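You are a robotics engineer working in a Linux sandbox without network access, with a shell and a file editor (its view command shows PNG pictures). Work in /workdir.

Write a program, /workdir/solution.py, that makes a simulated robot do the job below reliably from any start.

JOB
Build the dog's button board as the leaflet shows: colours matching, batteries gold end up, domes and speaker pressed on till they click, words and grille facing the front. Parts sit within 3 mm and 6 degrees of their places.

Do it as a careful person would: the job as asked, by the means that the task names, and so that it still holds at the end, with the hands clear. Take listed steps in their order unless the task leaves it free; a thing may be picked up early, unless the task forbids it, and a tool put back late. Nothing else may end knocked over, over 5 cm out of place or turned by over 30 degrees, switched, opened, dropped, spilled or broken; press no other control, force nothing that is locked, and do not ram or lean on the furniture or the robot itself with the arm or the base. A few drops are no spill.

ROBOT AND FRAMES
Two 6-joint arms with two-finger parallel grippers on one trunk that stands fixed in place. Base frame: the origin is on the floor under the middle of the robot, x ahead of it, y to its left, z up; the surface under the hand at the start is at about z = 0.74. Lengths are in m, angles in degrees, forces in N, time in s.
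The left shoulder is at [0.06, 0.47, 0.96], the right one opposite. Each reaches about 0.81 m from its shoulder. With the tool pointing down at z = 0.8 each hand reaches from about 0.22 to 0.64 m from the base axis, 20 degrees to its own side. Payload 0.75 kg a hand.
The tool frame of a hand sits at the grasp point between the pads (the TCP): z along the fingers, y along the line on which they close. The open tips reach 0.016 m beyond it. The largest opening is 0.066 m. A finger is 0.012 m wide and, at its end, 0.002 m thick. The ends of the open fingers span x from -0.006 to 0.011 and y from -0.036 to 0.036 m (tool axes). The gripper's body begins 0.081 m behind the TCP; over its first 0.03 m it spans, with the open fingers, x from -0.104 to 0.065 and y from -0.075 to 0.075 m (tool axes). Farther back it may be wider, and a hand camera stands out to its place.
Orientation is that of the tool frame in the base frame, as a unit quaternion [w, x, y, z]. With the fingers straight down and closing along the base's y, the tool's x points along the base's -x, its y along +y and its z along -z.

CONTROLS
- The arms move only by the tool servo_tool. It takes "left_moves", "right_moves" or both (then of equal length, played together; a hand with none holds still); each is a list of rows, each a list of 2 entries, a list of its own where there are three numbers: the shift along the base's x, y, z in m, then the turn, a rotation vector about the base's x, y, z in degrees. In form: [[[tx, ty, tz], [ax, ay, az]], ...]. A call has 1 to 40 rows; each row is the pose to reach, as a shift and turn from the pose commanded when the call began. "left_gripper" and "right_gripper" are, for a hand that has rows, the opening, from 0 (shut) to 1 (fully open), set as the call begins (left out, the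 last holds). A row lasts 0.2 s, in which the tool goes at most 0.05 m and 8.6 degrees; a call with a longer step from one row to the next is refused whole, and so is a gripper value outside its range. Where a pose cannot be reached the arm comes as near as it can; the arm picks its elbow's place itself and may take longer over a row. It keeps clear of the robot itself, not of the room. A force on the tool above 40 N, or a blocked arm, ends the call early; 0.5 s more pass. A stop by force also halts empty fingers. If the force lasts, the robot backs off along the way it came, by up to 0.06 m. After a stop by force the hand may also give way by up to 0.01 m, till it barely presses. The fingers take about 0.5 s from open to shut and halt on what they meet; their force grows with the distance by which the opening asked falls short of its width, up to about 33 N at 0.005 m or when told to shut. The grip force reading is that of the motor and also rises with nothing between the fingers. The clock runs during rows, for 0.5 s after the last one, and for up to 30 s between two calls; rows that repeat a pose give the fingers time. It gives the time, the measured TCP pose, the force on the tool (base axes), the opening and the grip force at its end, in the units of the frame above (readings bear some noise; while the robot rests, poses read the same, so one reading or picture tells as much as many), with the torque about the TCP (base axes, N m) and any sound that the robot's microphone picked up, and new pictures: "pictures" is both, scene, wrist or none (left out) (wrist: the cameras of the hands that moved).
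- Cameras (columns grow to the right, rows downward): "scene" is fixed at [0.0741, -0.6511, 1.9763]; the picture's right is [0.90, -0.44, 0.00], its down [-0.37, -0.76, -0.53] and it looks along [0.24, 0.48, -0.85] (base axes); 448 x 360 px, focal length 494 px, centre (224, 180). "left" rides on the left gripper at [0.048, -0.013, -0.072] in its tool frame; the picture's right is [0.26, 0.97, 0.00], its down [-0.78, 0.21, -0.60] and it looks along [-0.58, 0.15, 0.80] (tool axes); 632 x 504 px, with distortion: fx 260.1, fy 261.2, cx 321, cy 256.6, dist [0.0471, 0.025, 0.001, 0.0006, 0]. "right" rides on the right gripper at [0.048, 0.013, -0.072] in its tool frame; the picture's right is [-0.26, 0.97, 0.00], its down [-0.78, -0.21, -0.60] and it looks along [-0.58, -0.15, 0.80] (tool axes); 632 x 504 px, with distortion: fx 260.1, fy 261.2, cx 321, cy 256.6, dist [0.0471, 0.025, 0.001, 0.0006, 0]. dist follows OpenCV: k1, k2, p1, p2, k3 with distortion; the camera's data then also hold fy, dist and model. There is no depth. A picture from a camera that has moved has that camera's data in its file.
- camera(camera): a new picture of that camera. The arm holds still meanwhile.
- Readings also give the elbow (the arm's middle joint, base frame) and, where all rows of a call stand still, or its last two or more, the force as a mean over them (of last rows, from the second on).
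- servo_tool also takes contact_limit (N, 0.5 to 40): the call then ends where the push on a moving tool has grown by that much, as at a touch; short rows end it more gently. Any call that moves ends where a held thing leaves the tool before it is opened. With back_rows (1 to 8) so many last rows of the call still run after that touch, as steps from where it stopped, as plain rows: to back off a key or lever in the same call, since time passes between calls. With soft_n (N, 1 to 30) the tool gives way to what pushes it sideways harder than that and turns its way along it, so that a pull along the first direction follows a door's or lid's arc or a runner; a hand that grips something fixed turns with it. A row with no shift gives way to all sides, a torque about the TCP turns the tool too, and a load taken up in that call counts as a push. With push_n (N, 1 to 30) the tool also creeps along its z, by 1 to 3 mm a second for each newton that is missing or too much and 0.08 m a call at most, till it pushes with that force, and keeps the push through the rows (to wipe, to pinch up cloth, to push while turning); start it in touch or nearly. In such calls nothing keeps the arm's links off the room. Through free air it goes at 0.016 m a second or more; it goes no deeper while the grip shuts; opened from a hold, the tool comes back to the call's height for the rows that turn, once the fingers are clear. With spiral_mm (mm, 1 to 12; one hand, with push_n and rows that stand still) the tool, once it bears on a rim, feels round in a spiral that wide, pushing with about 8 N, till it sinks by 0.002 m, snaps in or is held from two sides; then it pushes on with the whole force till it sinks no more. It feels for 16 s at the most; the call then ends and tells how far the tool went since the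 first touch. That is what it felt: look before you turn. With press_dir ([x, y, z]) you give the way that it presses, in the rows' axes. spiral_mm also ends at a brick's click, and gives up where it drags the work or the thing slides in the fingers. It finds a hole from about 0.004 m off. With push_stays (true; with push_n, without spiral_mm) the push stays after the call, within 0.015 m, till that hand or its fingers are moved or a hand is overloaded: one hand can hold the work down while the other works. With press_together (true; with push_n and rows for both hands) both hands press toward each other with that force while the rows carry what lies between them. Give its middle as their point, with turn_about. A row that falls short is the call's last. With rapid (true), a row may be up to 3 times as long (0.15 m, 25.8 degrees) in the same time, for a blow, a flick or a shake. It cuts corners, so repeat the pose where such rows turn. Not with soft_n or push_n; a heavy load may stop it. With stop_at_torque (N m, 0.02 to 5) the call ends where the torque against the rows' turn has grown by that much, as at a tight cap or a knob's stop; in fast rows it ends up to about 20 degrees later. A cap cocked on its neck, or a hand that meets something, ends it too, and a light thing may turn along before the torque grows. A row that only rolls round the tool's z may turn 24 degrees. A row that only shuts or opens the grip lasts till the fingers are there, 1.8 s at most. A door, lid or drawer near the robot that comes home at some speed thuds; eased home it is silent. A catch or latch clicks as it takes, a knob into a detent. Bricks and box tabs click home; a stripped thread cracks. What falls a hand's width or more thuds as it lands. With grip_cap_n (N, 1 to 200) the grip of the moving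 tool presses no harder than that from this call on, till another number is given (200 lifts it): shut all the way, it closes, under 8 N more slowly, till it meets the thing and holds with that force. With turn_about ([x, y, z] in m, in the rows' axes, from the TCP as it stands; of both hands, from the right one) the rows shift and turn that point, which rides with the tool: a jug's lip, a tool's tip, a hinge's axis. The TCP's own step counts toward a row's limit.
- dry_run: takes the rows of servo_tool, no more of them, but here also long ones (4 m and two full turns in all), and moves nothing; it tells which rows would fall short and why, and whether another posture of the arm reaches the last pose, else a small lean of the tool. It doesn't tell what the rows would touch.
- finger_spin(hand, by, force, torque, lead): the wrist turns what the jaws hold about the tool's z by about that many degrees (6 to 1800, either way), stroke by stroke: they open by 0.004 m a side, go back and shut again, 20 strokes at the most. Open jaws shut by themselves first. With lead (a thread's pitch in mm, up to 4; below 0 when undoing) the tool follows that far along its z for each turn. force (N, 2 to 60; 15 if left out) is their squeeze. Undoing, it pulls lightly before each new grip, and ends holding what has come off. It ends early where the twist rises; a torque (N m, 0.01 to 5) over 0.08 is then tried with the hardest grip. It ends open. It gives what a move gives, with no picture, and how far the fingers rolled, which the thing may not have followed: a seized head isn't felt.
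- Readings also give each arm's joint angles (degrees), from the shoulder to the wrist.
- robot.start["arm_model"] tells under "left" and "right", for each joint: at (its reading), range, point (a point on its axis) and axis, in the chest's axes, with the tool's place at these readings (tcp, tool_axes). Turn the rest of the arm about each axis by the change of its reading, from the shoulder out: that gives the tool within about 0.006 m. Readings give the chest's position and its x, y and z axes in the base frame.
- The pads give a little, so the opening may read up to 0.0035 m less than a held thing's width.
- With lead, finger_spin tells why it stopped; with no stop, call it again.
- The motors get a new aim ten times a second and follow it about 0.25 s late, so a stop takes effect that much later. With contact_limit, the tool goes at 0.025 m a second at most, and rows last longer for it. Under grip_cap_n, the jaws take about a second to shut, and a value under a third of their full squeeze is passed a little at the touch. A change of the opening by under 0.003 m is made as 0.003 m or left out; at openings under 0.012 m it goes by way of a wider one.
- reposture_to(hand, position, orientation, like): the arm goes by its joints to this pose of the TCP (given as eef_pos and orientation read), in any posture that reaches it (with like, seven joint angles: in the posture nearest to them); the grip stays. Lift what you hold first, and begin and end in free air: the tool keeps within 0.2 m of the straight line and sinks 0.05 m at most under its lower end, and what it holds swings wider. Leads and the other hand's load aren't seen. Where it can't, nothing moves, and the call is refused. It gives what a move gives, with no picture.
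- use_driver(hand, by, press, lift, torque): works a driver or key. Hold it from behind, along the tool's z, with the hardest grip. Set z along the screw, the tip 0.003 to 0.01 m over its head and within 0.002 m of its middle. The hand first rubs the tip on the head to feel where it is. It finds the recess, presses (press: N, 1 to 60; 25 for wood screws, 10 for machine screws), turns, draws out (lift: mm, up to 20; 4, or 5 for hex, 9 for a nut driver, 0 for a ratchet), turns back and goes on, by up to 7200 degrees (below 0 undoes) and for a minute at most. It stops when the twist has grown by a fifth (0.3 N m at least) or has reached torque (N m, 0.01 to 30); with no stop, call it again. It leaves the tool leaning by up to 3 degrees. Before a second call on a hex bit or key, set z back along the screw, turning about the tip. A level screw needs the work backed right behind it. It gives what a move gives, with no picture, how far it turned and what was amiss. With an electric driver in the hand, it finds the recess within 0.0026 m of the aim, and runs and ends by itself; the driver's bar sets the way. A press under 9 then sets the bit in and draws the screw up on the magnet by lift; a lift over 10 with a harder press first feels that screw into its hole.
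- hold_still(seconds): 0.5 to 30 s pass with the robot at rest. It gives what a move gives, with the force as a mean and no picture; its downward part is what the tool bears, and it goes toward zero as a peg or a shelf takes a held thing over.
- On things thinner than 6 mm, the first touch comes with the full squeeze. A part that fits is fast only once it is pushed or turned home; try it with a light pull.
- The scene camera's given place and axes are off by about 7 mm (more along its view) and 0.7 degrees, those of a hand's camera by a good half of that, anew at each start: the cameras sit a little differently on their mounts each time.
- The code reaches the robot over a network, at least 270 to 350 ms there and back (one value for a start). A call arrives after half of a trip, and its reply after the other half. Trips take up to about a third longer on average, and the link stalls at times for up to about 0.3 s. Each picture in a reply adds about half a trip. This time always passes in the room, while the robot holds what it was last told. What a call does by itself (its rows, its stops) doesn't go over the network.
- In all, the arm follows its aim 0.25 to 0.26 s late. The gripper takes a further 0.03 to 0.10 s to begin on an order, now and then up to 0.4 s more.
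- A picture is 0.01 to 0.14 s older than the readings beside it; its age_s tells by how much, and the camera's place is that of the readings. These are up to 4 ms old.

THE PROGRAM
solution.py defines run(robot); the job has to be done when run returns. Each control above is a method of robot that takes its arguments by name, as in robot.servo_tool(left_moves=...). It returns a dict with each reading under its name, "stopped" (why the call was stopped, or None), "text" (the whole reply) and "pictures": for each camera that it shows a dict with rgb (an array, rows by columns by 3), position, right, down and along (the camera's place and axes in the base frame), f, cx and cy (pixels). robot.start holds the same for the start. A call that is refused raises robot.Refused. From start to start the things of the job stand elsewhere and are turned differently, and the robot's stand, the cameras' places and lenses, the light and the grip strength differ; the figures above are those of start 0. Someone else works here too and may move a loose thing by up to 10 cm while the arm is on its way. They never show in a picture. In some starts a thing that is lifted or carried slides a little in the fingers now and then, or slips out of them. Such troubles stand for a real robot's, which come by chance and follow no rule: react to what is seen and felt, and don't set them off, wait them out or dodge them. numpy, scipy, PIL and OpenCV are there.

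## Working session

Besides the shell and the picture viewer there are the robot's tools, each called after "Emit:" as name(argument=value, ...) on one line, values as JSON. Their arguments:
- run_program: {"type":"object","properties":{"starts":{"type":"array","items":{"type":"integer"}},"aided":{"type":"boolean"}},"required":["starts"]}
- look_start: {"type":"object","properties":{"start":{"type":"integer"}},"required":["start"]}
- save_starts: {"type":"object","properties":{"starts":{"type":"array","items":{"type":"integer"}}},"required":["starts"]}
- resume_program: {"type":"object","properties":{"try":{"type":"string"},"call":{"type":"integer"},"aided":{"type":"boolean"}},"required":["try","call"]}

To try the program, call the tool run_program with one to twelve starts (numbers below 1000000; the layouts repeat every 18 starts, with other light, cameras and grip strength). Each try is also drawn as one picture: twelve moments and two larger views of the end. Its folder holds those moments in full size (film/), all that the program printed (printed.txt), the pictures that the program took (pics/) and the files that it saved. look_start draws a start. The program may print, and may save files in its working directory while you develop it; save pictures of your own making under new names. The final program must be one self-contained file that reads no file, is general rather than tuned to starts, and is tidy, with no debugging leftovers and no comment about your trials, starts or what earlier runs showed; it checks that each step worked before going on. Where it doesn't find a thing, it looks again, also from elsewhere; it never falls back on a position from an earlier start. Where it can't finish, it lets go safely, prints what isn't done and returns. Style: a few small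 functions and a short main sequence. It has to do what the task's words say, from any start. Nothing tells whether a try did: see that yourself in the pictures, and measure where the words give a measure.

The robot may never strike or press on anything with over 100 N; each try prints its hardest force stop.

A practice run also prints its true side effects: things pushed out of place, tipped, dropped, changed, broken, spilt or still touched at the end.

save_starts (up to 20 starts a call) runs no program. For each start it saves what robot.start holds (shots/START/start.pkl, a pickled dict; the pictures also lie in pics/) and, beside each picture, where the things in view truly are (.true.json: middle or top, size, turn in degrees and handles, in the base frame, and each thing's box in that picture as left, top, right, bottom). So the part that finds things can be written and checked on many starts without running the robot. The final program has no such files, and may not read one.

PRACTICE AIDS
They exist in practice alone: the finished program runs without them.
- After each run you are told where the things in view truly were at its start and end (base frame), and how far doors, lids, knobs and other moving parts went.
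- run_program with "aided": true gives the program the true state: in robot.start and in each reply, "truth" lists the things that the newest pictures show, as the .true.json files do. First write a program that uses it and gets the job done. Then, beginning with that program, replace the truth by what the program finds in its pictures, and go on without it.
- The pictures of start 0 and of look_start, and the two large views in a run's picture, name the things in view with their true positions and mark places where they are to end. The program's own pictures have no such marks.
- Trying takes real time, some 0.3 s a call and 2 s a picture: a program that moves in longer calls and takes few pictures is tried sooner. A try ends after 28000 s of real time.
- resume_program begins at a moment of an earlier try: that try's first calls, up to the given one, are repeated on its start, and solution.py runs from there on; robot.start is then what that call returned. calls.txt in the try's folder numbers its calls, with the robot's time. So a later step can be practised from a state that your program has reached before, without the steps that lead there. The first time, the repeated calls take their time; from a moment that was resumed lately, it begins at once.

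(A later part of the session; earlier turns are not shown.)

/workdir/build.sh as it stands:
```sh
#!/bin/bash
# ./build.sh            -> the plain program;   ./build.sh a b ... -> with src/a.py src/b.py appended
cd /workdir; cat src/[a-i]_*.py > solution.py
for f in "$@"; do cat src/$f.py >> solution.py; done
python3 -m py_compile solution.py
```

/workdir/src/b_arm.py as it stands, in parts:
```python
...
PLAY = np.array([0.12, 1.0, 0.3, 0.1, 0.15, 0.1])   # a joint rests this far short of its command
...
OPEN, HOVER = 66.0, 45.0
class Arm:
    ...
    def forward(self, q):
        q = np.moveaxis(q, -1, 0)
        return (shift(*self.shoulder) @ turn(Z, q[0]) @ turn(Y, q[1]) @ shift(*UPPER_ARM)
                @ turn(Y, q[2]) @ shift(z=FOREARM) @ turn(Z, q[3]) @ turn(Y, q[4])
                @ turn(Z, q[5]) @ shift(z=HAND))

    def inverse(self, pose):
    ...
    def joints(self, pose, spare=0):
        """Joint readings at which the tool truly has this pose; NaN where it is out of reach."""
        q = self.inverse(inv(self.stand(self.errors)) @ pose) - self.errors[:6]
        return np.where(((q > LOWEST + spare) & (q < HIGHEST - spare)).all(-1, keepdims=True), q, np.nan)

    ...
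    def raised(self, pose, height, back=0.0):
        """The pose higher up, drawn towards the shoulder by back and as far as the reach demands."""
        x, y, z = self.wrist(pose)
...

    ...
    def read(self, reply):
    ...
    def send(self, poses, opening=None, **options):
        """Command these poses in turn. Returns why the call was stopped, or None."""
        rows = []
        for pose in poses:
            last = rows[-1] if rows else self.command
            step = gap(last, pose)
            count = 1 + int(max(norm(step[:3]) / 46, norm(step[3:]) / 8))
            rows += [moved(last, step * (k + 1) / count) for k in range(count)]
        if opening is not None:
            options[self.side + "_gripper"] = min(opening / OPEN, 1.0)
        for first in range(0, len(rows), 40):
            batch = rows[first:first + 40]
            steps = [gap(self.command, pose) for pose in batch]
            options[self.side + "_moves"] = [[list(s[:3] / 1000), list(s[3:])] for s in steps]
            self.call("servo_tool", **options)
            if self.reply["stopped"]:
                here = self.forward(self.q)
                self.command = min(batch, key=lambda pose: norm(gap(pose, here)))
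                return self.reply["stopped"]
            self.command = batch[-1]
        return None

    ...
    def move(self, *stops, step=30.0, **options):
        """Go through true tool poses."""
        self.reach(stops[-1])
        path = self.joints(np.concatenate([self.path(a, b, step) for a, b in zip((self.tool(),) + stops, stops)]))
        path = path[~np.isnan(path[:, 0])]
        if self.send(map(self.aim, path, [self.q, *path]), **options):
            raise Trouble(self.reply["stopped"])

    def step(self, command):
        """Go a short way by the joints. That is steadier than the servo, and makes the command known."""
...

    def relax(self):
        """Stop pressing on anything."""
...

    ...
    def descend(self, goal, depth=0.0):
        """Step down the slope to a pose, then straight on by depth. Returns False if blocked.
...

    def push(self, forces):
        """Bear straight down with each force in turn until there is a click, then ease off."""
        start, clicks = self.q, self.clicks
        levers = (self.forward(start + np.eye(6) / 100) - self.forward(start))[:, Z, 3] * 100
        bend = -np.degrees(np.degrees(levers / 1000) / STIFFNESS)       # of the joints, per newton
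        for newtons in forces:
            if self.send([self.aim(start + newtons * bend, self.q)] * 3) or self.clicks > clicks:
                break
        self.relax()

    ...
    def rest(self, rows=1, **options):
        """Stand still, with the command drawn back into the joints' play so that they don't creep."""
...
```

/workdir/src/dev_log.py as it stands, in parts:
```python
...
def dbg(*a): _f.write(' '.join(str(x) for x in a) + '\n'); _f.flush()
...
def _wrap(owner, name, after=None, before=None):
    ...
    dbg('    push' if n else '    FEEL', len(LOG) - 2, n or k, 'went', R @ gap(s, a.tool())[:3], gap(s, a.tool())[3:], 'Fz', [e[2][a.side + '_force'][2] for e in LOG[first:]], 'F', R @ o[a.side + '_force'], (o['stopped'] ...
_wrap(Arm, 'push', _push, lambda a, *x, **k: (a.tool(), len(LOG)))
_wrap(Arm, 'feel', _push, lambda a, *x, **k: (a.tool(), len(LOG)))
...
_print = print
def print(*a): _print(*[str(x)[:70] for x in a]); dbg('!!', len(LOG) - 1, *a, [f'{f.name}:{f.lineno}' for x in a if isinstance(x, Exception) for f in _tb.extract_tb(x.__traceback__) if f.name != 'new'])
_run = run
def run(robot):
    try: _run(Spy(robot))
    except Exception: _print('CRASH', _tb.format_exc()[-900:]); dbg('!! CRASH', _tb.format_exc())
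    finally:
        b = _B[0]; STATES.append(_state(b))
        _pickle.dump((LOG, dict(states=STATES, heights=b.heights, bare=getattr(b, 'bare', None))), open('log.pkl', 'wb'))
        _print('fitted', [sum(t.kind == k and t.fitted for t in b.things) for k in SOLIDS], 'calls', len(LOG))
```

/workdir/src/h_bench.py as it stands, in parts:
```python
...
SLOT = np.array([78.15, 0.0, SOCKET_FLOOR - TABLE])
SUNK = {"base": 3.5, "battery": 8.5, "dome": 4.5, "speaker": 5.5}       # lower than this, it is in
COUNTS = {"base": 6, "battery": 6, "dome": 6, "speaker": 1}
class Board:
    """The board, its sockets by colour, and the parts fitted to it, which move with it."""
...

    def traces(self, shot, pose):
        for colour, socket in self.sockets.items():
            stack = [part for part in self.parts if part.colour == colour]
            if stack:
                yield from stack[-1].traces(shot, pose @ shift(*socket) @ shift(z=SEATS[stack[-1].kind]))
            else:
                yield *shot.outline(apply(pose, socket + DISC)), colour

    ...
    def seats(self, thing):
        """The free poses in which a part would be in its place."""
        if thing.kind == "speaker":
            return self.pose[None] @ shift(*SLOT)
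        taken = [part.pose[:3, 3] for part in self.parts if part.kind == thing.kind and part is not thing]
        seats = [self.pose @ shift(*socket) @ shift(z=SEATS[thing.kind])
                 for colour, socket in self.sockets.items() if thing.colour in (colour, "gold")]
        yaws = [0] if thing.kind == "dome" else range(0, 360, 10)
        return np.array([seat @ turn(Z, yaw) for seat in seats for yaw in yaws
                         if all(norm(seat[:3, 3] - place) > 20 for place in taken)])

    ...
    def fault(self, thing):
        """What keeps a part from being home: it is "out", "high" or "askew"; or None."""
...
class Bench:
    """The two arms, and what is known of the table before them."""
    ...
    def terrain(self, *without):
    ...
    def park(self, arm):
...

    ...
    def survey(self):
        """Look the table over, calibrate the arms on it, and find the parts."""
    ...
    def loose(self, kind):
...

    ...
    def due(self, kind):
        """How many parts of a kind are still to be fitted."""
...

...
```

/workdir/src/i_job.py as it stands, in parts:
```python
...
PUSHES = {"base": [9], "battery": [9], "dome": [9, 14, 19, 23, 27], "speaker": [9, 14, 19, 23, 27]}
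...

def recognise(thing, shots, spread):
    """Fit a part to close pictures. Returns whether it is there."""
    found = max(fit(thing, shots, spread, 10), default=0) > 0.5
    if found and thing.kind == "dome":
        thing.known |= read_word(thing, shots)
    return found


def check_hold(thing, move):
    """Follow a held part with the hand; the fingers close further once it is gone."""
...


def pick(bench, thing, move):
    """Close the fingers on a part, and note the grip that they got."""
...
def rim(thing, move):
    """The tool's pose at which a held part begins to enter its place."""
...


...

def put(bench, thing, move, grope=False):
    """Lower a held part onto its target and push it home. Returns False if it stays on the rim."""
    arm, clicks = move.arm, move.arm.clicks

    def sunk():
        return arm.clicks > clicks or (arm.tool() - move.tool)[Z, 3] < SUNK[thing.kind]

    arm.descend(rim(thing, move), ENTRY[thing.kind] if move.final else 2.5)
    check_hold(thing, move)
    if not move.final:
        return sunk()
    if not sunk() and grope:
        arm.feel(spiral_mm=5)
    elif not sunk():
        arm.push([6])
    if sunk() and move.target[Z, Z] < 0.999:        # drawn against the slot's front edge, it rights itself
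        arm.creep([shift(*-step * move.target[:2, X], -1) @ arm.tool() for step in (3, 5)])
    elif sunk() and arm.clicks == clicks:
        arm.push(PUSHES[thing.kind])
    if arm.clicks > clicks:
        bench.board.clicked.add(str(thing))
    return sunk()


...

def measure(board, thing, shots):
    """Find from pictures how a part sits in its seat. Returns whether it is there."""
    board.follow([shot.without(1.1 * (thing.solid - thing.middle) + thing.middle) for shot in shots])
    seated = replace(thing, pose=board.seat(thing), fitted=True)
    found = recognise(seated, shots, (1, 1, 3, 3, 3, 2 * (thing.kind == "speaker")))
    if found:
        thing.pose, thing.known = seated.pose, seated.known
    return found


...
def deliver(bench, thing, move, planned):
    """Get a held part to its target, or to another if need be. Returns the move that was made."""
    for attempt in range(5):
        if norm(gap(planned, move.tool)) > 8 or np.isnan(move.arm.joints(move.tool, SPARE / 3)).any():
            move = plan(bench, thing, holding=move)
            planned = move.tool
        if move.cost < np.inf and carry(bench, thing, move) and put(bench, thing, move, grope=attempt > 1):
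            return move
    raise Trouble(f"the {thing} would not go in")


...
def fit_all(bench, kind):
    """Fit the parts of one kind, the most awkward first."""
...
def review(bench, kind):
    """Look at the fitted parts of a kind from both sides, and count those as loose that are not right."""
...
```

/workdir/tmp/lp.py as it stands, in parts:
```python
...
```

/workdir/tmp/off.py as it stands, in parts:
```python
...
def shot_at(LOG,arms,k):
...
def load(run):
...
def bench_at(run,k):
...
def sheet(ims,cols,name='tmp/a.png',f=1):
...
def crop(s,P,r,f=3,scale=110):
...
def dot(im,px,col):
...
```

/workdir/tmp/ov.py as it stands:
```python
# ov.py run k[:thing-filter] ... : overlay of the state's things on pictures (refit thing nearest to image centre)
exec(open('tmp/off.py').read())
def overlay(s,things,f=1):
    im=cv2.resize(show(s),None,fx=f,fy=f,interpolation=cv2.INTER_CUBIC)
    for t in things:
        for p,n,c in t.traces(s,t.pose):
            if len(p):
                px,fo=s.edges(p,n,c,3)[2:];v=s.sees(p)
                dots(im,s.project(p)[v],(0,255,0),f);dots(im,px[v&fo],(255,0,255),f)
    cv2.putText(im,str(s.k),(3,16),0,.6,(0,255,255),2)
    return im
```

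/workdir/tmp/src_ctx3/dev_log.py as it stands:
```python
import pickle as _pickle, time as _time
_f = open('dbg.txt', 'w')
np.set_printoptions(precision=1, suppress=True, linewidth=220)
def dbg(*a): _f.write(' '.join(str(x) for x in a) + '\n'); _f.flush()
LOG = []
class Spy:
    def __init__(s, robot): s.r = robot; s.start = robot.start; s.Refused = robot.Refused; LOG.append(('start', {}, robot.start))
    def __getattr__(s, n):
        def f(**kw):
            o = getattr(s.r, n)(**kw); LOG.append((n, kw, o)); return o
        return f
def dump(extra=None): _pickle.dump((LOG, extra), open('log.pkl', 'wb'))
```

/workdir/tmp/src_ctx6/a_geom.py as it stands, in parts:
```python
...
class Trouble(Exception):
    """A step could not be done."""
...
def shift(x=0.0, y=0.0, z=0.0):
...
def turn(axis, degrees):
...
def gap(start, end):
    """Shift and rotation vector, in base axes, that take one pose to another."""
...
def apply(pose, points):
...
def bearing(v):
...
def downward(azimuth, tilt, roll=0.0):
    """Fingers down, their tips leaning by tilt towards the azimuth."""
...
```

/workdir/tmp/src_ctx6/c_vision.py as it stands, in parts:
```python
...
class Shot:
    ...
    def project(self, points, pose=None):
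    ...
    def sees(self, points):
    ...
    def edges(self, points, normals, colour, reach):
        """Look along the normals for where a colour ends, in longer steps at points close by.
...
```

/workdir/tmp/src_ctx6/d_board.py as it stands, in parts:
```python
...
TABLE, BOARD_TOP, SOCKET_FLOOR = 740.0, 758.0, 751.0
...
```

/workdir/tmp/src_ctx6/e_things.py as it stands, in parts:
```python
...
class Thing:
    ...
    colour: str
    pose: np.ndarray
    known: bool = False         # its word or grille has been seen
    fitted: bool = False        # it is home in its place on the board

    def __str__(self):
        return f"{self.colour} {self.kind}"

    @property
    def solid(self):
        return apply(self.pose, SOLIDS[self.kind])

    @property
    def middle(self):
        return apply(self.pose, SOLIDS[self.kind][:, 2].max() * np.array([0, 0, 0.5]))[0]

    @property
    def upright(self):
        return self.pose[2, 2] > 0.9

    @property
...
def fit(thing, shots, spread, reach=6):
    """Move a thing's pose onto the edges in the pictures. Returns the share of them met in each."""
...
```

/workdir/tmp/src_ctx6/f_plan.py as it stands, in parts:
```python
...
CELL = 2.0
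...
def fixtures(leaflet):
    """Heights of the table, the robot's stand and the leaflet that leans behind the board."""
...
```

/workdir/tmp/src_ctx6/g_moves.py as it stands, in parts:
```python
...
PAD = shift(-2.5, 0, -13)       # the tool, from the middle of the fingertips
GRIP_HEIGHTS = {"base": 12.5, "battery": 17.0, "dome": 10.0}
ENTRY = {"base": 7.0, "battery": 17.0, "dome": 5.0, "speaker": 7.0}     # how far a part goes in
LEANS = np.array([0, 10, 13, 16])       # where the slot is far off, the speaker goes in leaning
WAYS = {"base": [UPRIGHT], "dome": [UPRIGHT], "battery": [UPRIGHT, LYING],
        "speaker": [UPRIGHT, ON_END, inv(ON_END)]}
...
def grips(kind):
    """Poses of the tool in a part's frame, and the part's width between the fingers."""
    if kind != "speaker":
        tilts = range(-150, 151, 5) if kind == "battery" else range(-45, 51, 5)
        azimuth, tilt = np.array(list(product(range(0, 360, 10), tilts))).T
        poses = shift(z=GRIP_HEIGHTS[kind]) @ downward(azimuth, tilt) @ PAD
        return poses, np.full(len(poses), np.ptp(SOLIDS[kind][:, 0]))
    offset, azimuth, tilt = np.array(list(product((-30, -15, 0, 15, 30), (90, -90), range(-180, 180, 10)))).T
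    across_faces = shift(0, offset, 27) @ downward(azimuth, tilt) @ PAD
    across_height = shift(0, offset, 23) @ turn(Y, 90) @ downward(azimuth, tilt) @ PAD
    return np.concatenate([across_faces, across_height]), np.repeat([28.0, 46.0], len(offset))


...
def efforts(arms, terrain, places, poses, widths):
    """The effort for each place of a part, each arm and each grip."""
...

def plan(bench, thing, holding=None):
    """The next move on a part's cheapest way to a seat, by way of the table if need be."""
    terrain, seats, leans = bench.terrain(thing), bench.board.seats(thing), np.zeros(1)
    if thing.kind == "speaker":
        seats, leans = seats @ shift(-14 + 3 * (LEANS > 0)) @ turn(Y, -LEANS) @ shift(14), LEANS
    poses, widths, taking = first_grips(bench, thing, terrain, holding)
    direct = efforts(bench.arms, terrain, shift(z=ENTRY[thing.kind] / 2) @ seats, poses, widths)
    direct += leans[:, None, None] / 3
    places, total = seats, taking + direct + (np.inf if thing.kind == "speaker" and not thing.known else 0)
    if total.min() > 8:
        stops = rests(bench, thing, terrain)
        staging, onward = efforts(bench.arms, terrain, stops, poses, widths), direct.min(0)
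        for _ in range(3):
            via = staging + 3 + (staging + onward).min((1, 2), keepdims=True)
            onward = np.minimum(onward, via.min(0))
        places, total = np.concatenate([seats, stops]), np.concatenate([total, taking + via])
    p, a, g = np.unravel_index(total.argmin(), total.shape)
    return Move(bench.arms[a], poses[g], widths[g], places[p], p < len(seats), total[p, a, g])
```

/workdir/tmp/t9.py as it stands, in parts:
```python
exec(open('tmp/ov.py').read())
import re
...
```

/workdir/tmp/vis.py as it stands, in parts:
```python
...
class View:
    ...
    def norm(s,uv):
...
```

```bash
cd /workdir && cat > tmp/ed.py <<'EOF'
def sub(path, old, new):
    s=open(path).read(); assert s.count(old)==1,(path,old[:50],s.count(old)); open(path,'w').write(s.replace(old,new))
def between(path, a, b, new):
    s=open(path).read(); i=s.index(a); j=s.index(b,i) if b else len(s); open(path,'w').write(s[:i]+new+s[j:])
A,B,C,D,E,F,G,H,I=['src/%s.py'%n for n in 'a_geom b_arm c_vision d_board e_things f_plan g_moves h_bench i_job'.split()];DEV='src/dev_log.py'
EOF
python3 - <<'EOF'
exec(open('tmp/ed.py').read())
sub(B,'''            if self.reply["stopped"]:
                here = self.forward(self.q)
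                self.command = min(batch, key=lambda pose: norm(gap(pose, here)))
                return self.reply["stopped"]
''','''            if stopped := self.reply["stopped"]:
                self.relax()
                return stopped
''')
sub(B,'''        if self.send(map(self.aim, path, [self.q, *path]), **options):
            raise Trouble(self.reply["stopped"])
''','''        stopped = self.send(map(self.aim, path, [self.q, *path]), **options)
        if stopped or norm((self.tool() - stops[-1])[:3, 3]) > 30:
            self.relax()
            raise Trouble(stopped or "an arm was held back")
''')
sub(B,'''    def push(self''','''    def slide(self, x, y):
        """Shift the tool a little on its level, while the shoulder and the elbow rest."""
        light = np.eye(6)[[0, 3, 4, 5]]
        effects = np.transpose([gap(self.tool(), self.tool(self.q + joint)) for joint in light])
        weights = np.array([1, 1, 1, 0.3, 0.3, 3])
        change = np.linalg.lstsq(effects * weights[:, None], [x, y, 0, 0, 0, 0], rcond=None)[0] @ light
        self.step(self.forward(self.inverse(self.command) + change + PLAY * np.sign(change) * light.sum(0)))

    def push(self''')
sub(G,'''        poses = shift(z=GRIP_HEIGHTS[kind]) @ downward(azimuth, tilt) @ PAD
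''','''        higher = abs(tilt) / 18 * (kind == "base")      # so that a tilted fingertip clears the board
        poses = shift(z=GRIP_HEIGHTS[kind] + higher) @ downward(azimuth, tilt) @ PAD
''')
sub(G,'''LEANS = np.array([0, 10, 13, 16])       # where the slot is far off, the speaker goes in leaning
''','''LEANS = np.repeat([8, 11, 14, 17], 2)   # the speaker goes in leaning, the more the farther off its slot is
''')
sub(G,'''def plan(bench''','''def corner_first(seat):
    """Poses of the speaker with one front corner lowest, and a little inside the slot's corner."""
    side = np.resize([1, -1], len(LEANS))
    return seat @ shift(-12, 43 * side) @ turn(Y, -LEANS) @ turn(X, -3 * side) @ shift(14, -45 * side)


def plan(bench''')
sub(G,"seats @ shift(-14 + 3 * (LEANS > 0)) @ turn(Y, -LEANS) @ shift(14), LEANS","corner_first(seats), LEANS - LEANS[0]")
between(I,'def put(','def measure(','''def put(bench, thing, move):
    """Lower a held part onto its target and push it home. Returns False if it stays on the rim."""
    arm, clicks, speaker = move.arm, move.arm.clicks, thing.kind == "speaker"

    def sunk():
        return arm.clicks > clicks or (arm.tool() - move.tool)[Z, 3] < SUNK[thing.kind]

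    arm.descend(rim(thing, move), ENTRY[thing.kind] if move.final and not speaker else 2.5)
    check_hold(thing, move)
    if not move.final:
        return sunk()
    if speaker:     # drawn into the slot's corner, it rights itself when it is let go
        axes = bench.board.pose[:2, :2]
        arm.slide(*axes @ (np.sign(move.target[:2, Z] @ axes) * [4.5, 6]))
    if speaker or not sunk():
        arm.push([6])
    if sunk() and arm.clicks == clicks and not speaker:
        arm.push(PUSHES[thing.kind])
    if arm.clicks > clicks:
        bench.board.clicked.add(str(thing))
    return sunk()


def let_go(arm, opening):
    """Open the fingers and draw them up clear, rocking them if a tip is caught."""
    arm.relax()
    arm.rest(3, opening=opening)
    clear = arm.raised(arm.tool(), np.clip(TABLE + 140 - arm.tool()[Z, 3], 1, HOVER))
    for rock in (0, 12, -12, 0):
        with suppress(Trouble):
            return arm.move(clear @ turn(Y, rock), step=10)


''')
sub(I,'def recognise(thing, shots, spread):','def recognise(thing, shots, spread, least=0.5):')
sub(I,'default=0) > 0.5\n','default=0) > least\n')
sub(I,'2 * (thing.kind == "speaker")))\n','2 * (thing.kind == "speaker")), 0.65)\n')
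sub(I,''' and put(bench, thing, move, grope=attempt > 1):
            return move
''',''':
            if put(bench, thing, move):
                return move
            move.arm.move(move.arm.raised(move.arm.tool(), HOVER), step=12)
''')
EOF
cat > tmp/t11.py <<'EOF'
exec(open('tmp/off.py').read())
LOG,b=bench_at('022_start4',10**6);sp=Thing('speaker','white',np.eye(4),True);b.things=[t for t in b.things if t.kind!='speaker']+[sp]
P0=b.board.pose;L0=b.leaflet;print(P0[:3,3],bearing(P0[:3,0]),(inv(P0)@L0)[:3,3])
poses,widths=grips('speaker')
for x,y,yaw in [(562,125,-10),(570,90,0),(570,90,-3),(570,90,3),(578,90,0),(586,90,0),(570,70,0),(520,-10,0),(520,0,0),(530,0,0),(540,0,0),(521,31,-1),(520,40,0),(520,140,0),(466,-5,0),(405,94,0)]:
    P=shift(x,y,P0[2,3])@turn(Z,yaw);M=P@inv(b.board.pose);b.board.pose=P
    for t in b.board.parts: t.pose=M@t.pose
    b.leaflet=L0 if yaw==-10 else shift(x-570,y-90)@L0;b.heights=fixtures(b.leaflet);T=b.terrain(sp)
    c=efforts(b.arms,T,shift(z=3.5)@corner_first(b.board.seats(sp)),poses,widths);p,a,g=np.unravel_index((c+LEANS[:,None,None]/3).argmin(),c.shape)
    tool=corner_first(b.board.seats(sp))[p]@poses[g]
    print((x,y,yaw),c.min((1,2)),p,a,widths[g],(poses[g]@inv(PAD))[:3,3],b.arms[a].joints(tool))
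EOF
python3 tmp/t11.py
```

```text
[556.3 131.2 740. ] -8.858850391035373 [142.9  -7.5   0. ]
(562, 125, -10) [inf inf inf inf inf inf inf inf] 0 0 28.0 [  0. -30.  27.] [nan nan nan nan nan nan]
(570, 90, 0) [inf inf inf inf inf inf inf inf] 0 0 28.0 [  0. -30.  27.] [nan nan nan nan nan nan]
(570, 90, -3) [inf inf inf inf inf inf inf inf] 0 0 28.0 [  0. -30.  27.] [nan nan nan nan nan nan]
(570, 90, 3) [inf inf 3.1 2.8 inf inf inf inf] 3 0 28.0 [ 0. 30. 27.] [-22.7  64.   42.6 -37.   49.2 -95.8]
(578, 90, 0) [inf inf inf inf inf inf inf inf] 0 0 28.0 [  0. -30.  27.] [nan nan nan nan nan nan]
(586, 90, 0) [inf inf inf inf inf inf inf inf] 0 0 28.0 [  0. -30.  27.] [nan nan nan nan nan nan]
(570, 70, 0) [inf inf inf inf inf inf inf inf] 0 0 28.0 [  0. -30.  27.] [nan nan nan nan nan nan]
(520, -10, 0) [inf inf 2.9 3.5 inf inf inf inf] 2 1 28.0 [  0. -30.  27.] [29.7 65.  41.3 35.9 51.2 99.6]
(520, 0, 0) [inf inf 3.7 3.1 inf inf inf inf] 3 0 28.0 [ 0. 30. 27.] [ -32.5   65.7   39.3  -33.9   46.7 -103.9]
(530, 0, 0) [inf inf inf inf inf inf inf inf] 0 0 28.0 [  0. -30.  27.] [nan nan nan nan nan nan]
(540, 0, 0) [inf inf inf inf inf inf inf inf] 0 0 28.0 [  0. -30.  27.] [nan nan nan nan nan nan]
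(521, 31, -1) [3.  2.8 2.5 2.3 inf inf inf inf] 1 0 28.0 [ 0. 30. 27.] [-29.7  64.8  40.4 -35.8  51.1  78.6]
(520, 40, 0) [2.6 2.3 2.1 2.2 inf inf inf inf] 1 0 28.0 [ 0. 30. 27.] [-28.6  61.8  46.9 -37.4  48.2 -98.7]
(520, 140, 0) [1.6 1.6 1.5 1.5 inf inf inf inf] 1 0 28.0 [ 0. 30. 27.] [-29.5  57.2  47.7  -2.6  60.9  60.8]
(466, -5, 0) [1.8 1.8 1.8 1.8 inf inf inf inf] 1 0 28.0 [ 0. 30. 27.] [-38.5  58.3  49.6 -21.3  47.1  62.7]
(405, 94, 0) [1.4 1.4 1.5 1.4 inf inf inf inf] 1 0 28.0 [  0. -30.  27.] [-47.9  56.6  49.5   8.4  67.   38.3]
```

```bash
cd /workdir && cat > tmp/t11.py <<'EOF'
exec(open('tmp/off.py').read())
LOG,b=bench_at('022_start4',10**6);sp=Thing('speaker','white',np.eye(4),True);b.things=[t for t in b.things if t.kind!='speaker']+[sp]
P0=b.board.pose;L0=b.leaflet
def G(offs,hs,step):
    o,h,az,t=np.array(list(product(offs,hs,(90,-90),range(-70,71,step)))).T
    return shift(0,o,h)@downward(az,t)@PAD
for name,poses,more in [('old',G((-30,30,-15,15),(27,),10),14),('fine',G((-30,30,-15,15),(27,),5),14),('high',G((-30,30,-15,15),(35,),5),14),('high+far',G((-36,36,-18,18),(35,),5),14),('hf+narrow',G((-36,36,-18,18),(35,),5),10)]:
    print(name);jaws=lambda w:w+more
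    for x,y,yaw in [(556,131,-9),(570,90,0),(570,90,-3),(580,90,0),(590,90,0),(520,-10,0),(530,0,0),(540,0,0)]:
        P=shift(x,y,P0[2,3])@turn(Z,yaw);M=P@inv(b.board.pose);b.board.pose=P
        for t in b.board.parts: t.pose=M@t.pose
        b.leaflet=L0 if yaw==-9 else shift(x-564,y-96)@L0;b.heights=fixtures(b.leaflet);T=b.terrain(sp)
        c=efforts(b.arms,T,shift(z=3.5)@corner_first(b.board.seats(sp)),poses,np.full(len(poses),28.));p,a,g=np.unravel_index((c+LEANS[:,None,None]/3).argmin(),c.shape)
        tool=corner_first(b.board.seats(sp))[p]@poses[g]
        print('  ',(x,y,yaw),c.min((1,2)),p,a,(poses[g]@inv(PAD))[:3,3],b.arms[a].joints(tool)[1:3])
EOF
python3 tmp/t11.py
```

```text
old
   (556, 131, -9) [inf inf inf 3.3 inf inf inf inf] 3 0 [ 0. 30. 27.] [66.  34.8]
   (570, 90, 0) [inf inf inf inf inf inf inf inf] 0 0 [  0. -30.  27.] [nan nan]
   (570, 90, -3) [inf inf inf inf inf inf inf inf] 0 0 [  0. -30.  27.] [nan nan]
   (580, 90, 0) [inf inf inf inf inf inf inf inf] 0 0 [  0. -30.  27.] [nan nan]
   (590, 90, 0) [inf inf inf inf inf inf inf inf] 0 0 [  0. -30.  27.] [nan nan]
   (520, -10, 0) [inf inf 2.9 3.5 inf inf inf inf] 2 1 [  0. -30.  27.] [65.  41.3]
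   (530, 0, 0) [inf inf inf inf inf inf inf inf] 0 0 [  0. -30.  27.] [nan nan]
   (540, 0, 0) [inf inf inf inf inf inf inf inf] 0 0 [  0. -30.  27.] [nan nan]
fine
   (556, 131, -9) [inf inf inf 3.2 inf inf inf inf] 3 0 [ 0. 30. 27.] [66.1 36.3]
   (570, 90, 0) [inf inf inf inf inf inf inf inf] 0 0 [  0. -30.  27.] [nan nan]
   (570, 90, -3) [inf inf inf inf inf inf inf inf] 0 0 [  0. -30.  27.] [nan nan]
   (580, 90, 0) [inf inf inf inf inf inf inf inf] 0 0 [  0. -30.  27.] [nan nan]
   (590, 90, 0) [inf inf inf inf inf inf inf inf] 0 0 [  0. -30.  27.] [nan nan]
   (520, -10, 0) [inf inf 2.9 3.5 inf inf inf inf] 2 1 [  0. -30.  27.] [65.  41.3]
   (530, 0, 0) [inf inf inf inf inf inf inf inf] 0 0 [  0. -30.  27.] [nan nan]
   (540, 0, 0) [inf inf inf inf inf inf inf inf] 0 0 [  0. -30.  27.] [nan nan]
high
   (556, 131, -9) [inf inf 3.2 3.  inf inf inf inf] 3 0 [ 0. 30. 35.] [64.8 37.5]
   (570, 90, 0) [inf inf inf 3.1 inf inf inf inf] 3 0 [ 0. 30. 35.] [66.1 39.3]
   (570, 90, -3) [inf inf inf inf inf inf inf inf] 0 0 [  0. -30.  35.] [nan nan]
   (580, 90, 0) [inf inf inf inf inf inf inf inf] 0 0 [  0. -30.  35.] [nan nan]
   (590, 90, 0) [inf inf inf inf inf inf inf inf] 0 0 [  0. -30.  35.] [nan nan]
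   (520, -10, 0) [3.  inf 2.4 2.6 inf inf inf inf] 0 1 [  0. -30.  35.] [66.  42.3]
   (530, 0, 0) [inf inf inf inf inf inf inf inf] 0 0 [  0. -30.  35.] [nan nan]
   (540, 0, 0) [inf inf inf inf inf inf inf inf] 0 0 [  0. -30.  35.] [nan nan]
high+far
   (556, 131, -9) [inf inf 3.  2.9 inf inf inf inf] 3 0 [ 0. 36. 35.] [64.3 38.5]
   (570, 90, 0) [inf inf 3.1 3.  inf inf inf inf] 3 0 [ 0. 36. 35.] [65.2 40.9]
   (570, 90, -3) [inf inf inf inf inf inf inf inf] 0 0 [  0. -36.  35.] [nan nan]
   (580, 90, 0) [inf inf inf inf inf inf inf inf] 0 0 [  0. -36.  35.] [nan nan]
   (590, 90, 0) [inf inf inf inf inf inf inf inf] 0 0 [  0. -36.  35.] [nan nan]
   (520, -10, 0) [2.8 3.  2.4 2.5 inf inf inf inf] 0 1 [  0. -36.  35.] [65.6 46. ]
   (530, 0, 0) [inf inf 3.5 3.  inf inf inf inf] 3 0 [ 0. 36. 35.] [65.6 42.7]
   (540, 0, 0) [inf inf inf inf inf inf inf inf] 0 0 [  0. -36.  35.] [nan nan]
hf+narrow
   (556, 131, -9) [inf inf 3.  2.9 inf inf inf inf] 3 0 [ 0. 36. 35.] [64.3 38.5]
   (570, 90, 0) [inf inf 3.1 3.  inf inf inf inf] 3 0 [ 0. 36. 35.] [65.2 40.9]
   (570, 90, -3) [inf inf inf inf inf inf inf inf] 0 0 [  0. -36.  35.] [nan nan]
   (580, 90, 0) [inf inf inf inf inf inf inf inf] 0 0 [  0. -36.  35.] [nan nan]
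   (590, 90, 0) [inf inf inf inf inf inf inf inf] 0 0 [  0. -36.  35.] [nan nan]
   (520, -10, 0) [2.8 3.  2.4 2.5 inf inf inf inf] 0 1 [  0. -36.  35.] [65.6 46. ]
   (530, 0, 0) [inf inf 3.3 3.  inf inf inf inf] 3 0 [ 0. 36. 35.] [65.6 42.7]
   (540, 0, 0) [inf inf inf inf inf inf inf inf] 0 0 [  0. -36.  35.] [nan nan]
```

```bash
cd /workdir && python3 - <<'EOF'
exec(open('tmp/ed.py').read())
sub(G,'LEANS = np.repeat([8, 11, 14, 17], 2)   # the speaker goes in leaning, the more the farther off its slot is','LEANS = np.array([8, 8, 11, 11])        # the speaker goes in leaning, more so where its slot is far off')
between(I,'def run(',None,'''def complete(bench, kind):
    """Carry out one step of the leaflet, and check it."""
    fit_all(bench, kind)
    review(bench, kind)
    fit_all(bench, kind)


def draw_near(bench):
    """If the slot lies at the end of both arms' reach, slide the board a little closer by a base."""
    board, start = bench.board, bench.board.slot[:2, 3]
    shoulder = min((arm.shoulder[:2] for arm in bench.arms), key=lambda point: norm(point - start))
    goal = start + (shoulder - start) * np.clip(norm(shoulder - start) - 665, 0, 28) / norm(shoulder - start)
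    for _ in range(3):
        way = goal - board.slot[:2, 3]
        if way @ (goal - start) <= 12 * norm(goal - start):
            break
        base = min((part for part in board.parts if part.kind == "base"),
                   key=lambda part: norm(part.middle[:2] - shoulder))
        move = plan(bench, base)
        with suppress(Trouble):
            pick(bench, replace(base), move)
            move.arm.move(shift(*way, -3) @ move.arm.tool(), step=4)
            move.arm.push(PUSHES["base"])
        let_go(move.arm, OPEN)
        bench.bare &= np.roll(bench.bare, np.int32(way / CELL), (0, 1))     # the tray may be pushed along
        complete(bench, "base")


def run(robot):
    bench = Bench(robot)
    try:
        bench.survey()
        complete(bench, "base")
        complete(bench, "battery")
        draw_near(bench)
        complete(bench, "dome")
        complete(bench, "speaker")
        complete(bench, "dome")
    except Trouble as trouble:
        print(f"Stopped, as {trouble}. Not fitted:", {kind: bench.due(kind) for kind in COUNTS})
    for arm in list(bench.busy):
        with suppress(Trouble):
            bench.park(arm)
''')
sub(H,'''    def traces(self''','''    @property
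    def slot(self):
        return self.pose @ shift(*SLOT)

    def traces(self''')
sub(H,'return self.pose[None] @ shift(*SLOT)','return self.slot[None]')
sub(DEV,"_wrap(Arm, 'push'","_wrap(Arm, 'slide', lambda s, r, a, x, y: dbg('    slide', len(LOG) - 1, np.r_[x, y], gap(s, a.tool()), a.force), lambda a, *x: a.tool())\n_wrap(_G, 'draw_near', lambda s, r, b: dbg('## drawn', len(LOG) - 1, s[:3, 3], gap(s, b.board.pose)), lambda b: b.board.pose)\n_wrap(Arm, 'push'")
EOF
cat > src/x7.py <<'EOF'
def _run(robot):
    b=Bench(robot);b.survey();board=b.board
    sh=min((a.shoulder for a in b.arms),key=lambda p:norm(p-board.slot[:3,3]))
    col=min(board.sockets,key=lambda c:norm(apply(board.pose,board.sockets[c])[0]-sh))
    keep=[t for t in b.loose('base') if t.colour!=col]
    old=Bench.loose;Bench.loose=lambda s,k:[t for t in old(s,k) if t not in keep]
    complete(b,'base');draw_near(b)
    errs=[(0,0),(1.5,1.5),(-1.5,-1.5),(1.5,-1.5),(-1.5,1.5),(0,2.2),(0,-2.2),(2.2,0),(-2.2,0),(0,0)]
    cf=corner_first;fault=Board.fault;n=[0]
    def f(s,t):
        r=fault(s,t)
        return 'out' if t.kind=='speaker' and r=='high' and n[0]<len(errs) else r
    tr=transfer
    def t2(b,t,m):
        if m.final: m.target=shift(*errs[min(n[0],9)])@m.target;dbg('ERR',errs[min(n[0],9)]);n[0]+=1
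        tr(b,t,m);_print(errs[min(n[0],10)-1],m.final,fault(board,t),gap(board.slot,t.pose))
    globals()['transfer']=t2;Board.fault=f
    for _ in range(2):
        with suppress(Trouble): fit_all(b,'speaker')
EOF
./build.sh dev_log x7
```

```text
(no output)
```

Emit:
run_program(starts=[4], aided=true)

```text
start 4: the program ran to its end; ended at 959 s after 425 calls; force stops 0; side effects: none; picture: runs/023_start4/film.png
truly, at the start (base frame, m): button board middle [0.57, 0.09, 0.749], turned -90.0 degrees; red button base middle [0.649, 0.306, 0.75], turned -81.0 degrees; short battery middle [0.359, 0.004, 0.753], turned -69.0 degrees; yellow button base middle [0.457, 0.412, 0.75], turned -82.0 degrees; short battery middle [0.622, 0.391, 0.753], turned 49.0 degrees; blue button base middle [0.54, 0.294, 0.75], turned -134.0 degrees; short battery middle [0.47, 0.251, 0.753], turned -18.0 degrees; green button base middle [0.454, 0.332, 0.75], turned 12.0 degrees; short battery middle [0.359, -0.177, 0.753], turned 64.0 degrees; orange button base middle [0.555, 0.423, 0.75], turned 41.0 degrees; short battery middle [0.361, -0.085, 0.753], turned 78.0 degrees; purple button base middle [0.736, 0.412, 0.75], turned -12.0 degrees; short battery middle [0.384, 0.253, 0.753], turned -90.0 degrees; red dome middle [0.45, -0.22, 0.751], turned -51.0 degrees; yellow dome middle [0.662, -0.219, 0.751], turned -109.0 degrees; blue dome middle [0.484, -0.084, 0.751], turned -91.0 degrees
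truly, at the end (base frame, m): button board middle [0.546, 0.109, 0.749], turned -87.0 degrees; red button base middle [0.649, 0.306, 0.75], turned -81.0 degrees; short battery middle [0.359, 0.004, 0.753], turned -69.0 degrees; yellow button base middle [0.457, 0.412, 0.75], turned -82.0 degrees; short battery middle [0.622, 0.391, 0.753], turned 49.0 degrees; blue button base middle [0.54, 0.294, 0.75], turned -134.0 degrees; short battery middle [0.47, 0.251, 0.753], turned -18.0 degrees; green button base middle [0.481, 0.184, 0.761], turned 5.0 degrees; short battery middle [0.359, -0.177, 0.753], turned 64.0 degrees; orange button base middle [0.555, 0.423, 0.75], turned 41.0 degrees; short battery middle [0.361, -0.085, 0.753], turned 78.0 degrees; purple button base middle [0.736, 0.412, 0.75], turned -12.0 degrees; short battery middle [0.384, 0.253, 0.753], turned -90.0 degrees; red dome middle [0.45, -0.22, 0.751], turned -51.0 degrees; yellow dome middle [0.662, -0.219, 0.751], turned -109.0 degrees; blue dome middle [0.484, -0.084, 0.751], turned -91.0 degrees
the white speaker is not in its seat
fitted [1, 0, 0, 0] calls 426
```

```bash
cd /workdir; grep -E "##|!!|ERR|RIM|PUT|RECARRY|REPLAN|push|slide|descend.*open 2|BOARDLOST|measure" runs/023_start4/dbg.txt | sed -E 's/(descend [0-9]+ [A-Za-z]+ J3 [0-9.]+).*(\[[^]]*\] \[[^]]*\] \[[^]]*\] rot)/\1 .. \2/' | cut -c1-190
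```

```text
## 74 green base out left (449,335) az-30 t-5 J3 102 -> (507,171) az-39 t-5 J3 60 FINAL 2.0 lean 0.0 cpu 58
    push 100 [9] went [-0.5  0.2 -0.5] [-0.  0. -0.] Fz [14.0, 8.8] F [14.4  0.3 14. ] 
    PUT 101 green base {} [-0.6 -0.  -0.1] [-0.2  0.1  0.1]
    measure 108 green base True [-0.4  0.2  1.3  0.1 -1.3 -0. ] None true [509. 168. 761.] [3.0] board [570.  90. 749.] [-90.0]
    measure 113 green base True [-1.3  0.   2.9  0.2 -0.2  0. ] None true [509. 168. 761.] [3.0] board [570.  90. 749.] [-90.0]
    push 127 [9] went [-0.8 -0.3 -1. ] [ 0. -0. -0.] Fz [12.5, 7.9] F [ 4.9 -0.8 12.5] 
    measure 136 green base True [-1.   0.2  2.7  0.5 -0.4  0. ] None true [491. 181. 761.] [2.0] board [553. 103. 749.] [-89.0]
## drawn 136 [565.1  96.4 739.9] [-17.6  13.4   0.    0.    0.    1. ]
## 140 white speaker out left (404,-93) az-88 t30 J3 49 -> (621,131) az-88 t33 J3 45 FINAL 3.7 lean 9.0 cpu 60
ERR (0, 0)
    descend 163 True J3 43.0 .. [-0.9 -1.1  9.9] [-1.1 -1.1  3.9] [ 0.2 -0.2 -2.1] rot [-0.4  0.1  0.1] Fz 0.3 open 27.2
    slide 164 [-4.6  5.9] [-3.7  5.1  1.1 -0.4  2.  -0.4] [-7.8  1.6  0.7]
    push 165 [6] went [ 0.2 -0.  -0.4] [-0.  -0.2 -0.1] Fz [9.0, 8.3] F [-0.5 -2.5  9. ] 
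    RIM 166 white speaker {} [-5.4  2.3  5.6] [-0.9  1.9 -0.4]
    descend 173 True J3 46.0 .. [-2.4 -0.6 -0. ] [-1.7 -0.6  0.5] [-1.9 -0.2 -4.5] rot [0.6 1.1 0.2] Fz 0.2 open 27.2
    slide 174 [-4.7  5.8] [-3.   5.9  0.4 -0.6  2.3  0.3] [ 0.9 -0.9 -3.2]
    push 175 [6] went [ 0.2  0.2 -2.4] [-0.1  0.1  0.7] Fz [7.2, 8.4] F [10.1 -1.1  7.2] 
    PUT 176 white speaker {} [-7.3  3.5  0.4] [-0.1  3.6  1.2]
    measure 183 white speaker True [ 2.5  0.3  1.2  1.8 -5.7  1.1] out 
    measure 191 white speaker False [ 1.   1.   1.2  1.8 -5.7  1.1] out 
!! 191 the white speaker is not in its seat ['fit_all:1533', 'advance:1484', 't2:1695', 'transfer:1433', 'verify:1396', 'examine:1388']
```

```bash
cd /workdir && sed -n '/^## 140/,$p' runs/023_start4/dbg.txt | cut -c1-300 | head -50; python3 - <<'EOF'
import pickle
LOG,_=pickle.load(open('runs/023_start4/log.pkl','rb'))
for k in range(140,215):
    o=LOG[k][2]
    if o.get('pictures'): print(k,[(t['centre'],t.get('size'),[v for kk,v in t.items() if 'turn' in kk or 'yaw' in kk]) for t in o.get('truth') or [] if 'speaker' in t['name'] or 'board' in t['name']])
EOF
python3 tmp/lp.py 023_start4 0.9 3 80,0,560,380 156 169 181 183 185 187 189 191 193
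```

```text
## 140 white speaker out left (404,-93) az-88 t30 J3 49 -> (621,131) az-88 t33 J3 45 FINAL 3.7 lean 9.0 cpu 60
ERR (0, 0)
    fit 143 white speaker [88.] [ 0.4 -3.1  0.   0.   0.  -0.3]
    descend 151 True J3 47.0 [-1.4  1.4 23. ] [-0.3  0.4 18.2] [-0.6  0.3 14.7] [ 0.1  0.2 13. ] [0.3 0.2 9.1] [-0.2  0.   4.5] [-0.1 -0.4 -0.1] rot [-0.4  0.2 -0.2] Fz 1.9 open 41.8
    fit 154 white speaker [92.] [ 0.5  0.2 -0.8  0.6 -0.6  0.7]
    fit 156 white speaker [90.] [-0.1  0.1 -0.1 -0.1  0.4  0. ]
    fit 156 board [70.] [ 0.1 -1.   1.6  0.   0.  -0.3]
    descend 163 True J3 43.0 [-1.7  3.2 24.2] [-0.9  1.2 19.3] [-0.1 -0.3 16.3] [-0.6 -1.1 12.6] [-0.9 -1.1  9.9] [-1.1 -1.1  3.9] [ 0.2 -0.2 -2.1] rot [-0.4  0.1  0.1] Fz 0.3 open 27.2
    slide 164 [-4.6  5.9] [-3.7  5.1  1.1 -0.4  2.  -0.4] [-7.8  1.6  0.7]
    push 165 [6] went [ 0.2 -0.  -0.4] [-0.  -0.2 -0.1] Fz [9.0, 8.3] F [-0.5 -2.5  9. ] 
    RIM 166 white speaker {} [-5.4  2.3  5.6] [-0.9  1.9 -0.4]
    fit 169 white speaker [95.] [-0.2 -0.4  0.3  0.1 -0.  -0.1]
    fit 169 board [71.] [-2.6  2.1  1.8  0.   0.   1. ]
    descend 173 True J3 46.0 [-3.4 -0.4  2.6] [-2.4 -0.6 -0. ] [-1.7 -0.6  0.5] [-1.9 -0.2 -4.5] rot [0.6 1.1 0.2] Fz 0.2 open 27.2
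    slide 174 [-4.7  5.8] [-3.   5.9  0.4 -0.6  2.3  0.3] [ 0.9 -0.9 -3.2]
    push 175 [6] went [ 0.2  0.2 -2.4] [-0.1  0.1  0.7] Fz [7.2, 8.4] F [10.1 -1.1  7.2] 
    PUT 176 white speaker {} [-7.3  3.5  0.4] [-0.1  3.6  1.2]
    fit 183 board [ 49. 100.] [-5.3  4.6  1.9  0.   0.   1.8]
    fit 183 white speaker [41. 83.] [ 2.5  0.3  1.2  1.8 -5.7  1.1]
    measure 183 white speaker True [ 2.5  0.3  1.2  1.8 -5.7  1.1] out 
    fit 191 board [ 64.  91. 100.  72.] [ 1.5 -0.6  1.   0.   0.  -0. ]
    fit 191 white speaker [53. 22. 53. 61.] [ 1.7  0.9  2.   1.1 -6.3  1.9]
    measure 191 white speaker False [ 1.   1.   1.2  1.8 -5.7  1.1] out 
!! 191 the white speaker is not in its seat ['fit_all:1533', 'advance:1484', 't2:1695', 'transfer:1433', 'verify:1396', 'examine:1388']
  update 202 4 [6, 6, 6, 0] [] cpu 63
  update 251 24 [6, 6, 6, 0] [] cpu 77
  update 260 4 [6, 6, 6, 0] [] cpu 79
  update 309 24 [6, 6, 6, 0] [] cpu 93
  update 318 4 [6, 6, 6, 0] [] cpu 95
  update 367 24 [6, 6, 6, 0] [] cpu 109
  update 376 4 [6, 6, 6, 0] [] cpu 112
  update 425 24 [6, 6, 6, 0] [] cpu 126
140 [([0.553, 0.103, 0.749], [0.25, 0.21, 0.018], [-89.0])]
143 [([0.553, 0.103, 0.749], [0.25, 0.21, 0.018], [-89.0])]
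154 [([0.553, 0.103, 0.749], [0.25, 0.21, 0.018], [-89.0])]
156 [([0.553, 0.103, 0.749], [0.25, 0.21, 0.018], [-89.0])]
169 [([0.55, 0.106, 0.749], [0.25, 0.21, 0.018], [-88.0])]
181 [([0.546, 0.109, 0.749], [0.25, 0.21, 0.018], [-87.0])]
183 [([0.546, 0.109, 0.749], [0.25, 0.21, 0.018], [-87.0])]
185 [([0.546, 0.109, 0.749], [0.25, 0.21, 0.018], [-87.0])]
187 [([0.546, 0.109, 0.749], [0.25, 0.21, 0.018], [-87.0])]
189 [([0.546, 0.109, 0.749], [0.25, 0.21, 0.018], [-87.0])]
191 [([0.546, 0.109, 0.749], [0.25, 0.21, 0.018], [-87.0])]
196 [([0.546, 0.109, 0.749], [0.25, 0.21, 0.018], [-87.0])]
198 [([0.546, 0.109, 0.749], [0.25, 0.21, 0.018], [-87.0])]
200 [([0.546, 0.109, 0.749], [0.25, 0.21, 0.018], [-87.0])]
202 [([0.546, 0.109, 0.749], [0.25, 0.21, 0.018], [-87.0])]
204 [([0.546, 0.109, 0.749], [0.25, 0.21, 0.018], [-87.0])]
206 [([0.546, 0.109, 0.749], [0.25, 0.21, 0.018], [-87.0])]
208 [([0.546, 0.109, 0.749], [0.25, 0.21, 0.018], [-87.0])]
210 [([0.546, 0.109, 0.749], [0.25, 0.21, 0.018], [-87.0])]
212 [([0.546, 0.109, 0.749], [0.25, 0.21, 0.018], [-87.0])]
214 [([0.546, 0.109, 0.749], [0.25, 0.21, 0.018], [-87.0])]
```

View /workdir/tmp/a.png

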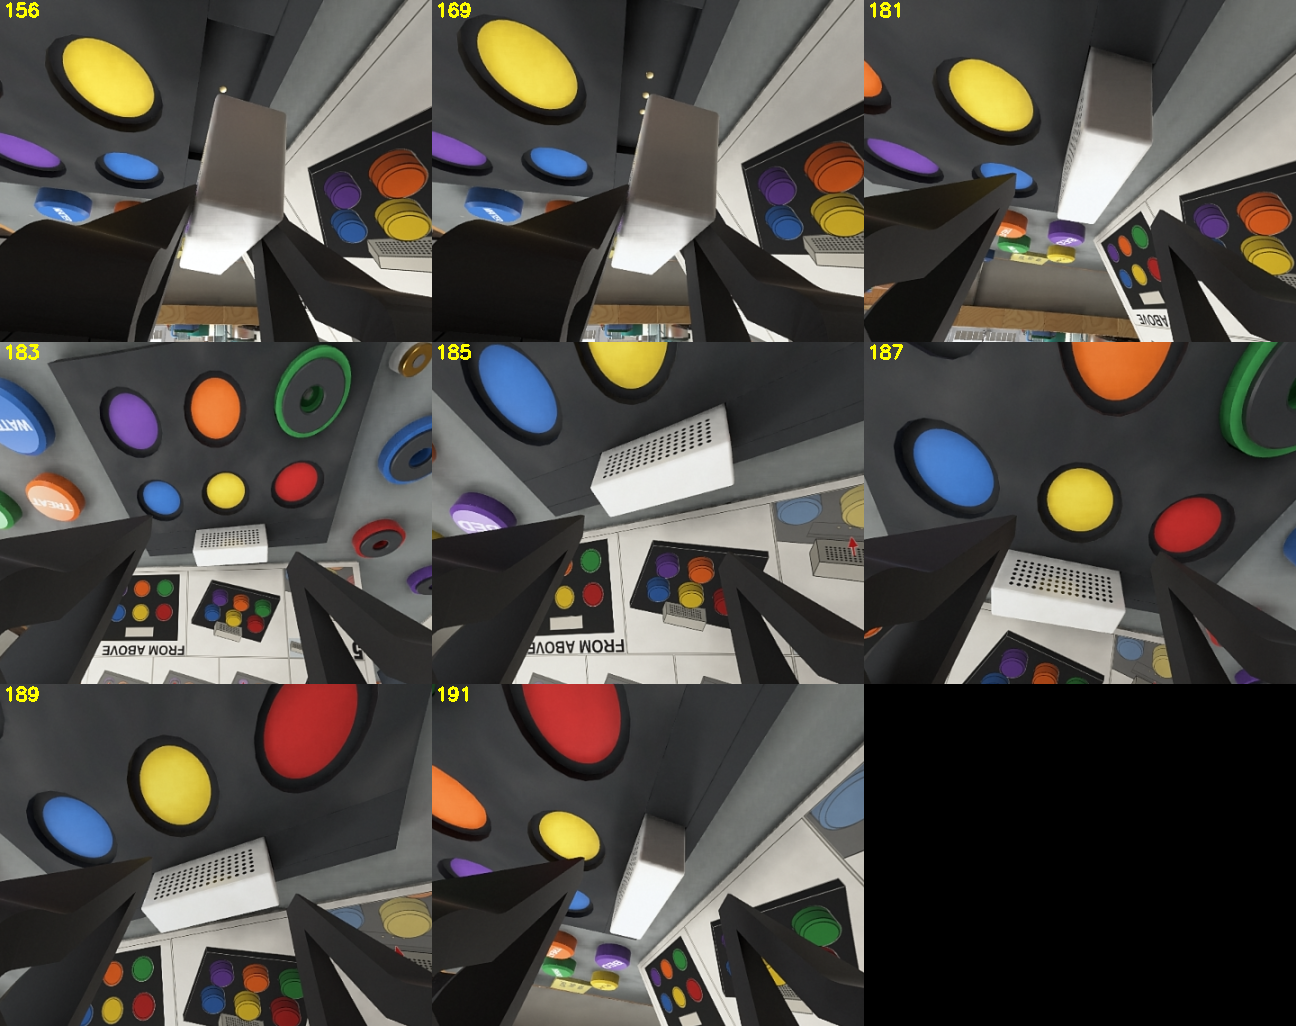

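```bash
cd /workdir && cat > tmp/t12.py <<'EOF'
exec(open('tmp/ov.py').read())
LOG,b=bench_at('023_start4',10**6)
S=[shot_at(LOG,b.arms,k) for k in (181,183,185,187,189,191)]
print(b.board.pose[:3,3])
for s in S:
    bb=copy(b.board);r=fit(bb,[s],(3,3,3,0,0,1.5),8);print(s.k,r,gap(b.board.pose,bb.pose))
t=Thing('speaker','white',b.board.slot,fitted=True)
ims=[]
def wire(s,t):
    im,f=crop(s,t.middle,75,3)
    for p,n,c in t.traces(s,t.pose):
        px,fo=s.edges(p,n,c,3)[2:];v=s.sees(p);dot(im,f(s.project(p)[v]),(0,255,0));dot(im,f(px[v&fo]),(255,0,255))
    return im
for spread in [(1,1,3,3,3,2),(3,3,3,4,4,2)]:
    t.pose=b.board.slot;r=fit(t,S,spread,10);print(r,gap(b.board.slot,t.pose))
    r=fit(t,S,spread,4);print(r,gap(b.board.slot,t.pose))
sheet([wire(s,t) for s in S],3)
EOF
python3 tmp/t12.py
```

```text
[540.4 115.2 739.9]
181 [0.6] [-0.2 -0.6  1.8  0.   0.  -0.4]
183 [1.] [-0.5  0.3  1.3  0.   0.   0. ]
185 [1.] [ 0.3 -0.1  0.7  0.   0.  -0. ]
187 [1.] [ 1.3 -0.4  0.4  0.   0.  -0. ]
189 [1.] [ 1.  -0.3  1.1  0.   0.  -0.1]
191 [0.9] [ 0.3 -0.4  1.2  0.   0.  -0.2]
[0.4 0.8 0.5 0.5 0.5 0.6] [ 2.9  0.7  2.1  1.4 -7.   1.9]
[0.4 0.9 0.5 0.7 0.4 0.5] [ 4.2  1.2  2.2  2.4 -8.8  2.2]
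[0.4 0.9 0.5 0.7 0.4 0.5] [ 3.9  1.   2.   1.9 -8.2  2. ]
[0.4 0.9 0.4 0.8 0.5 0.5] [ 4.5  1.2  2.2  2.4 -9.1  2.2]
```

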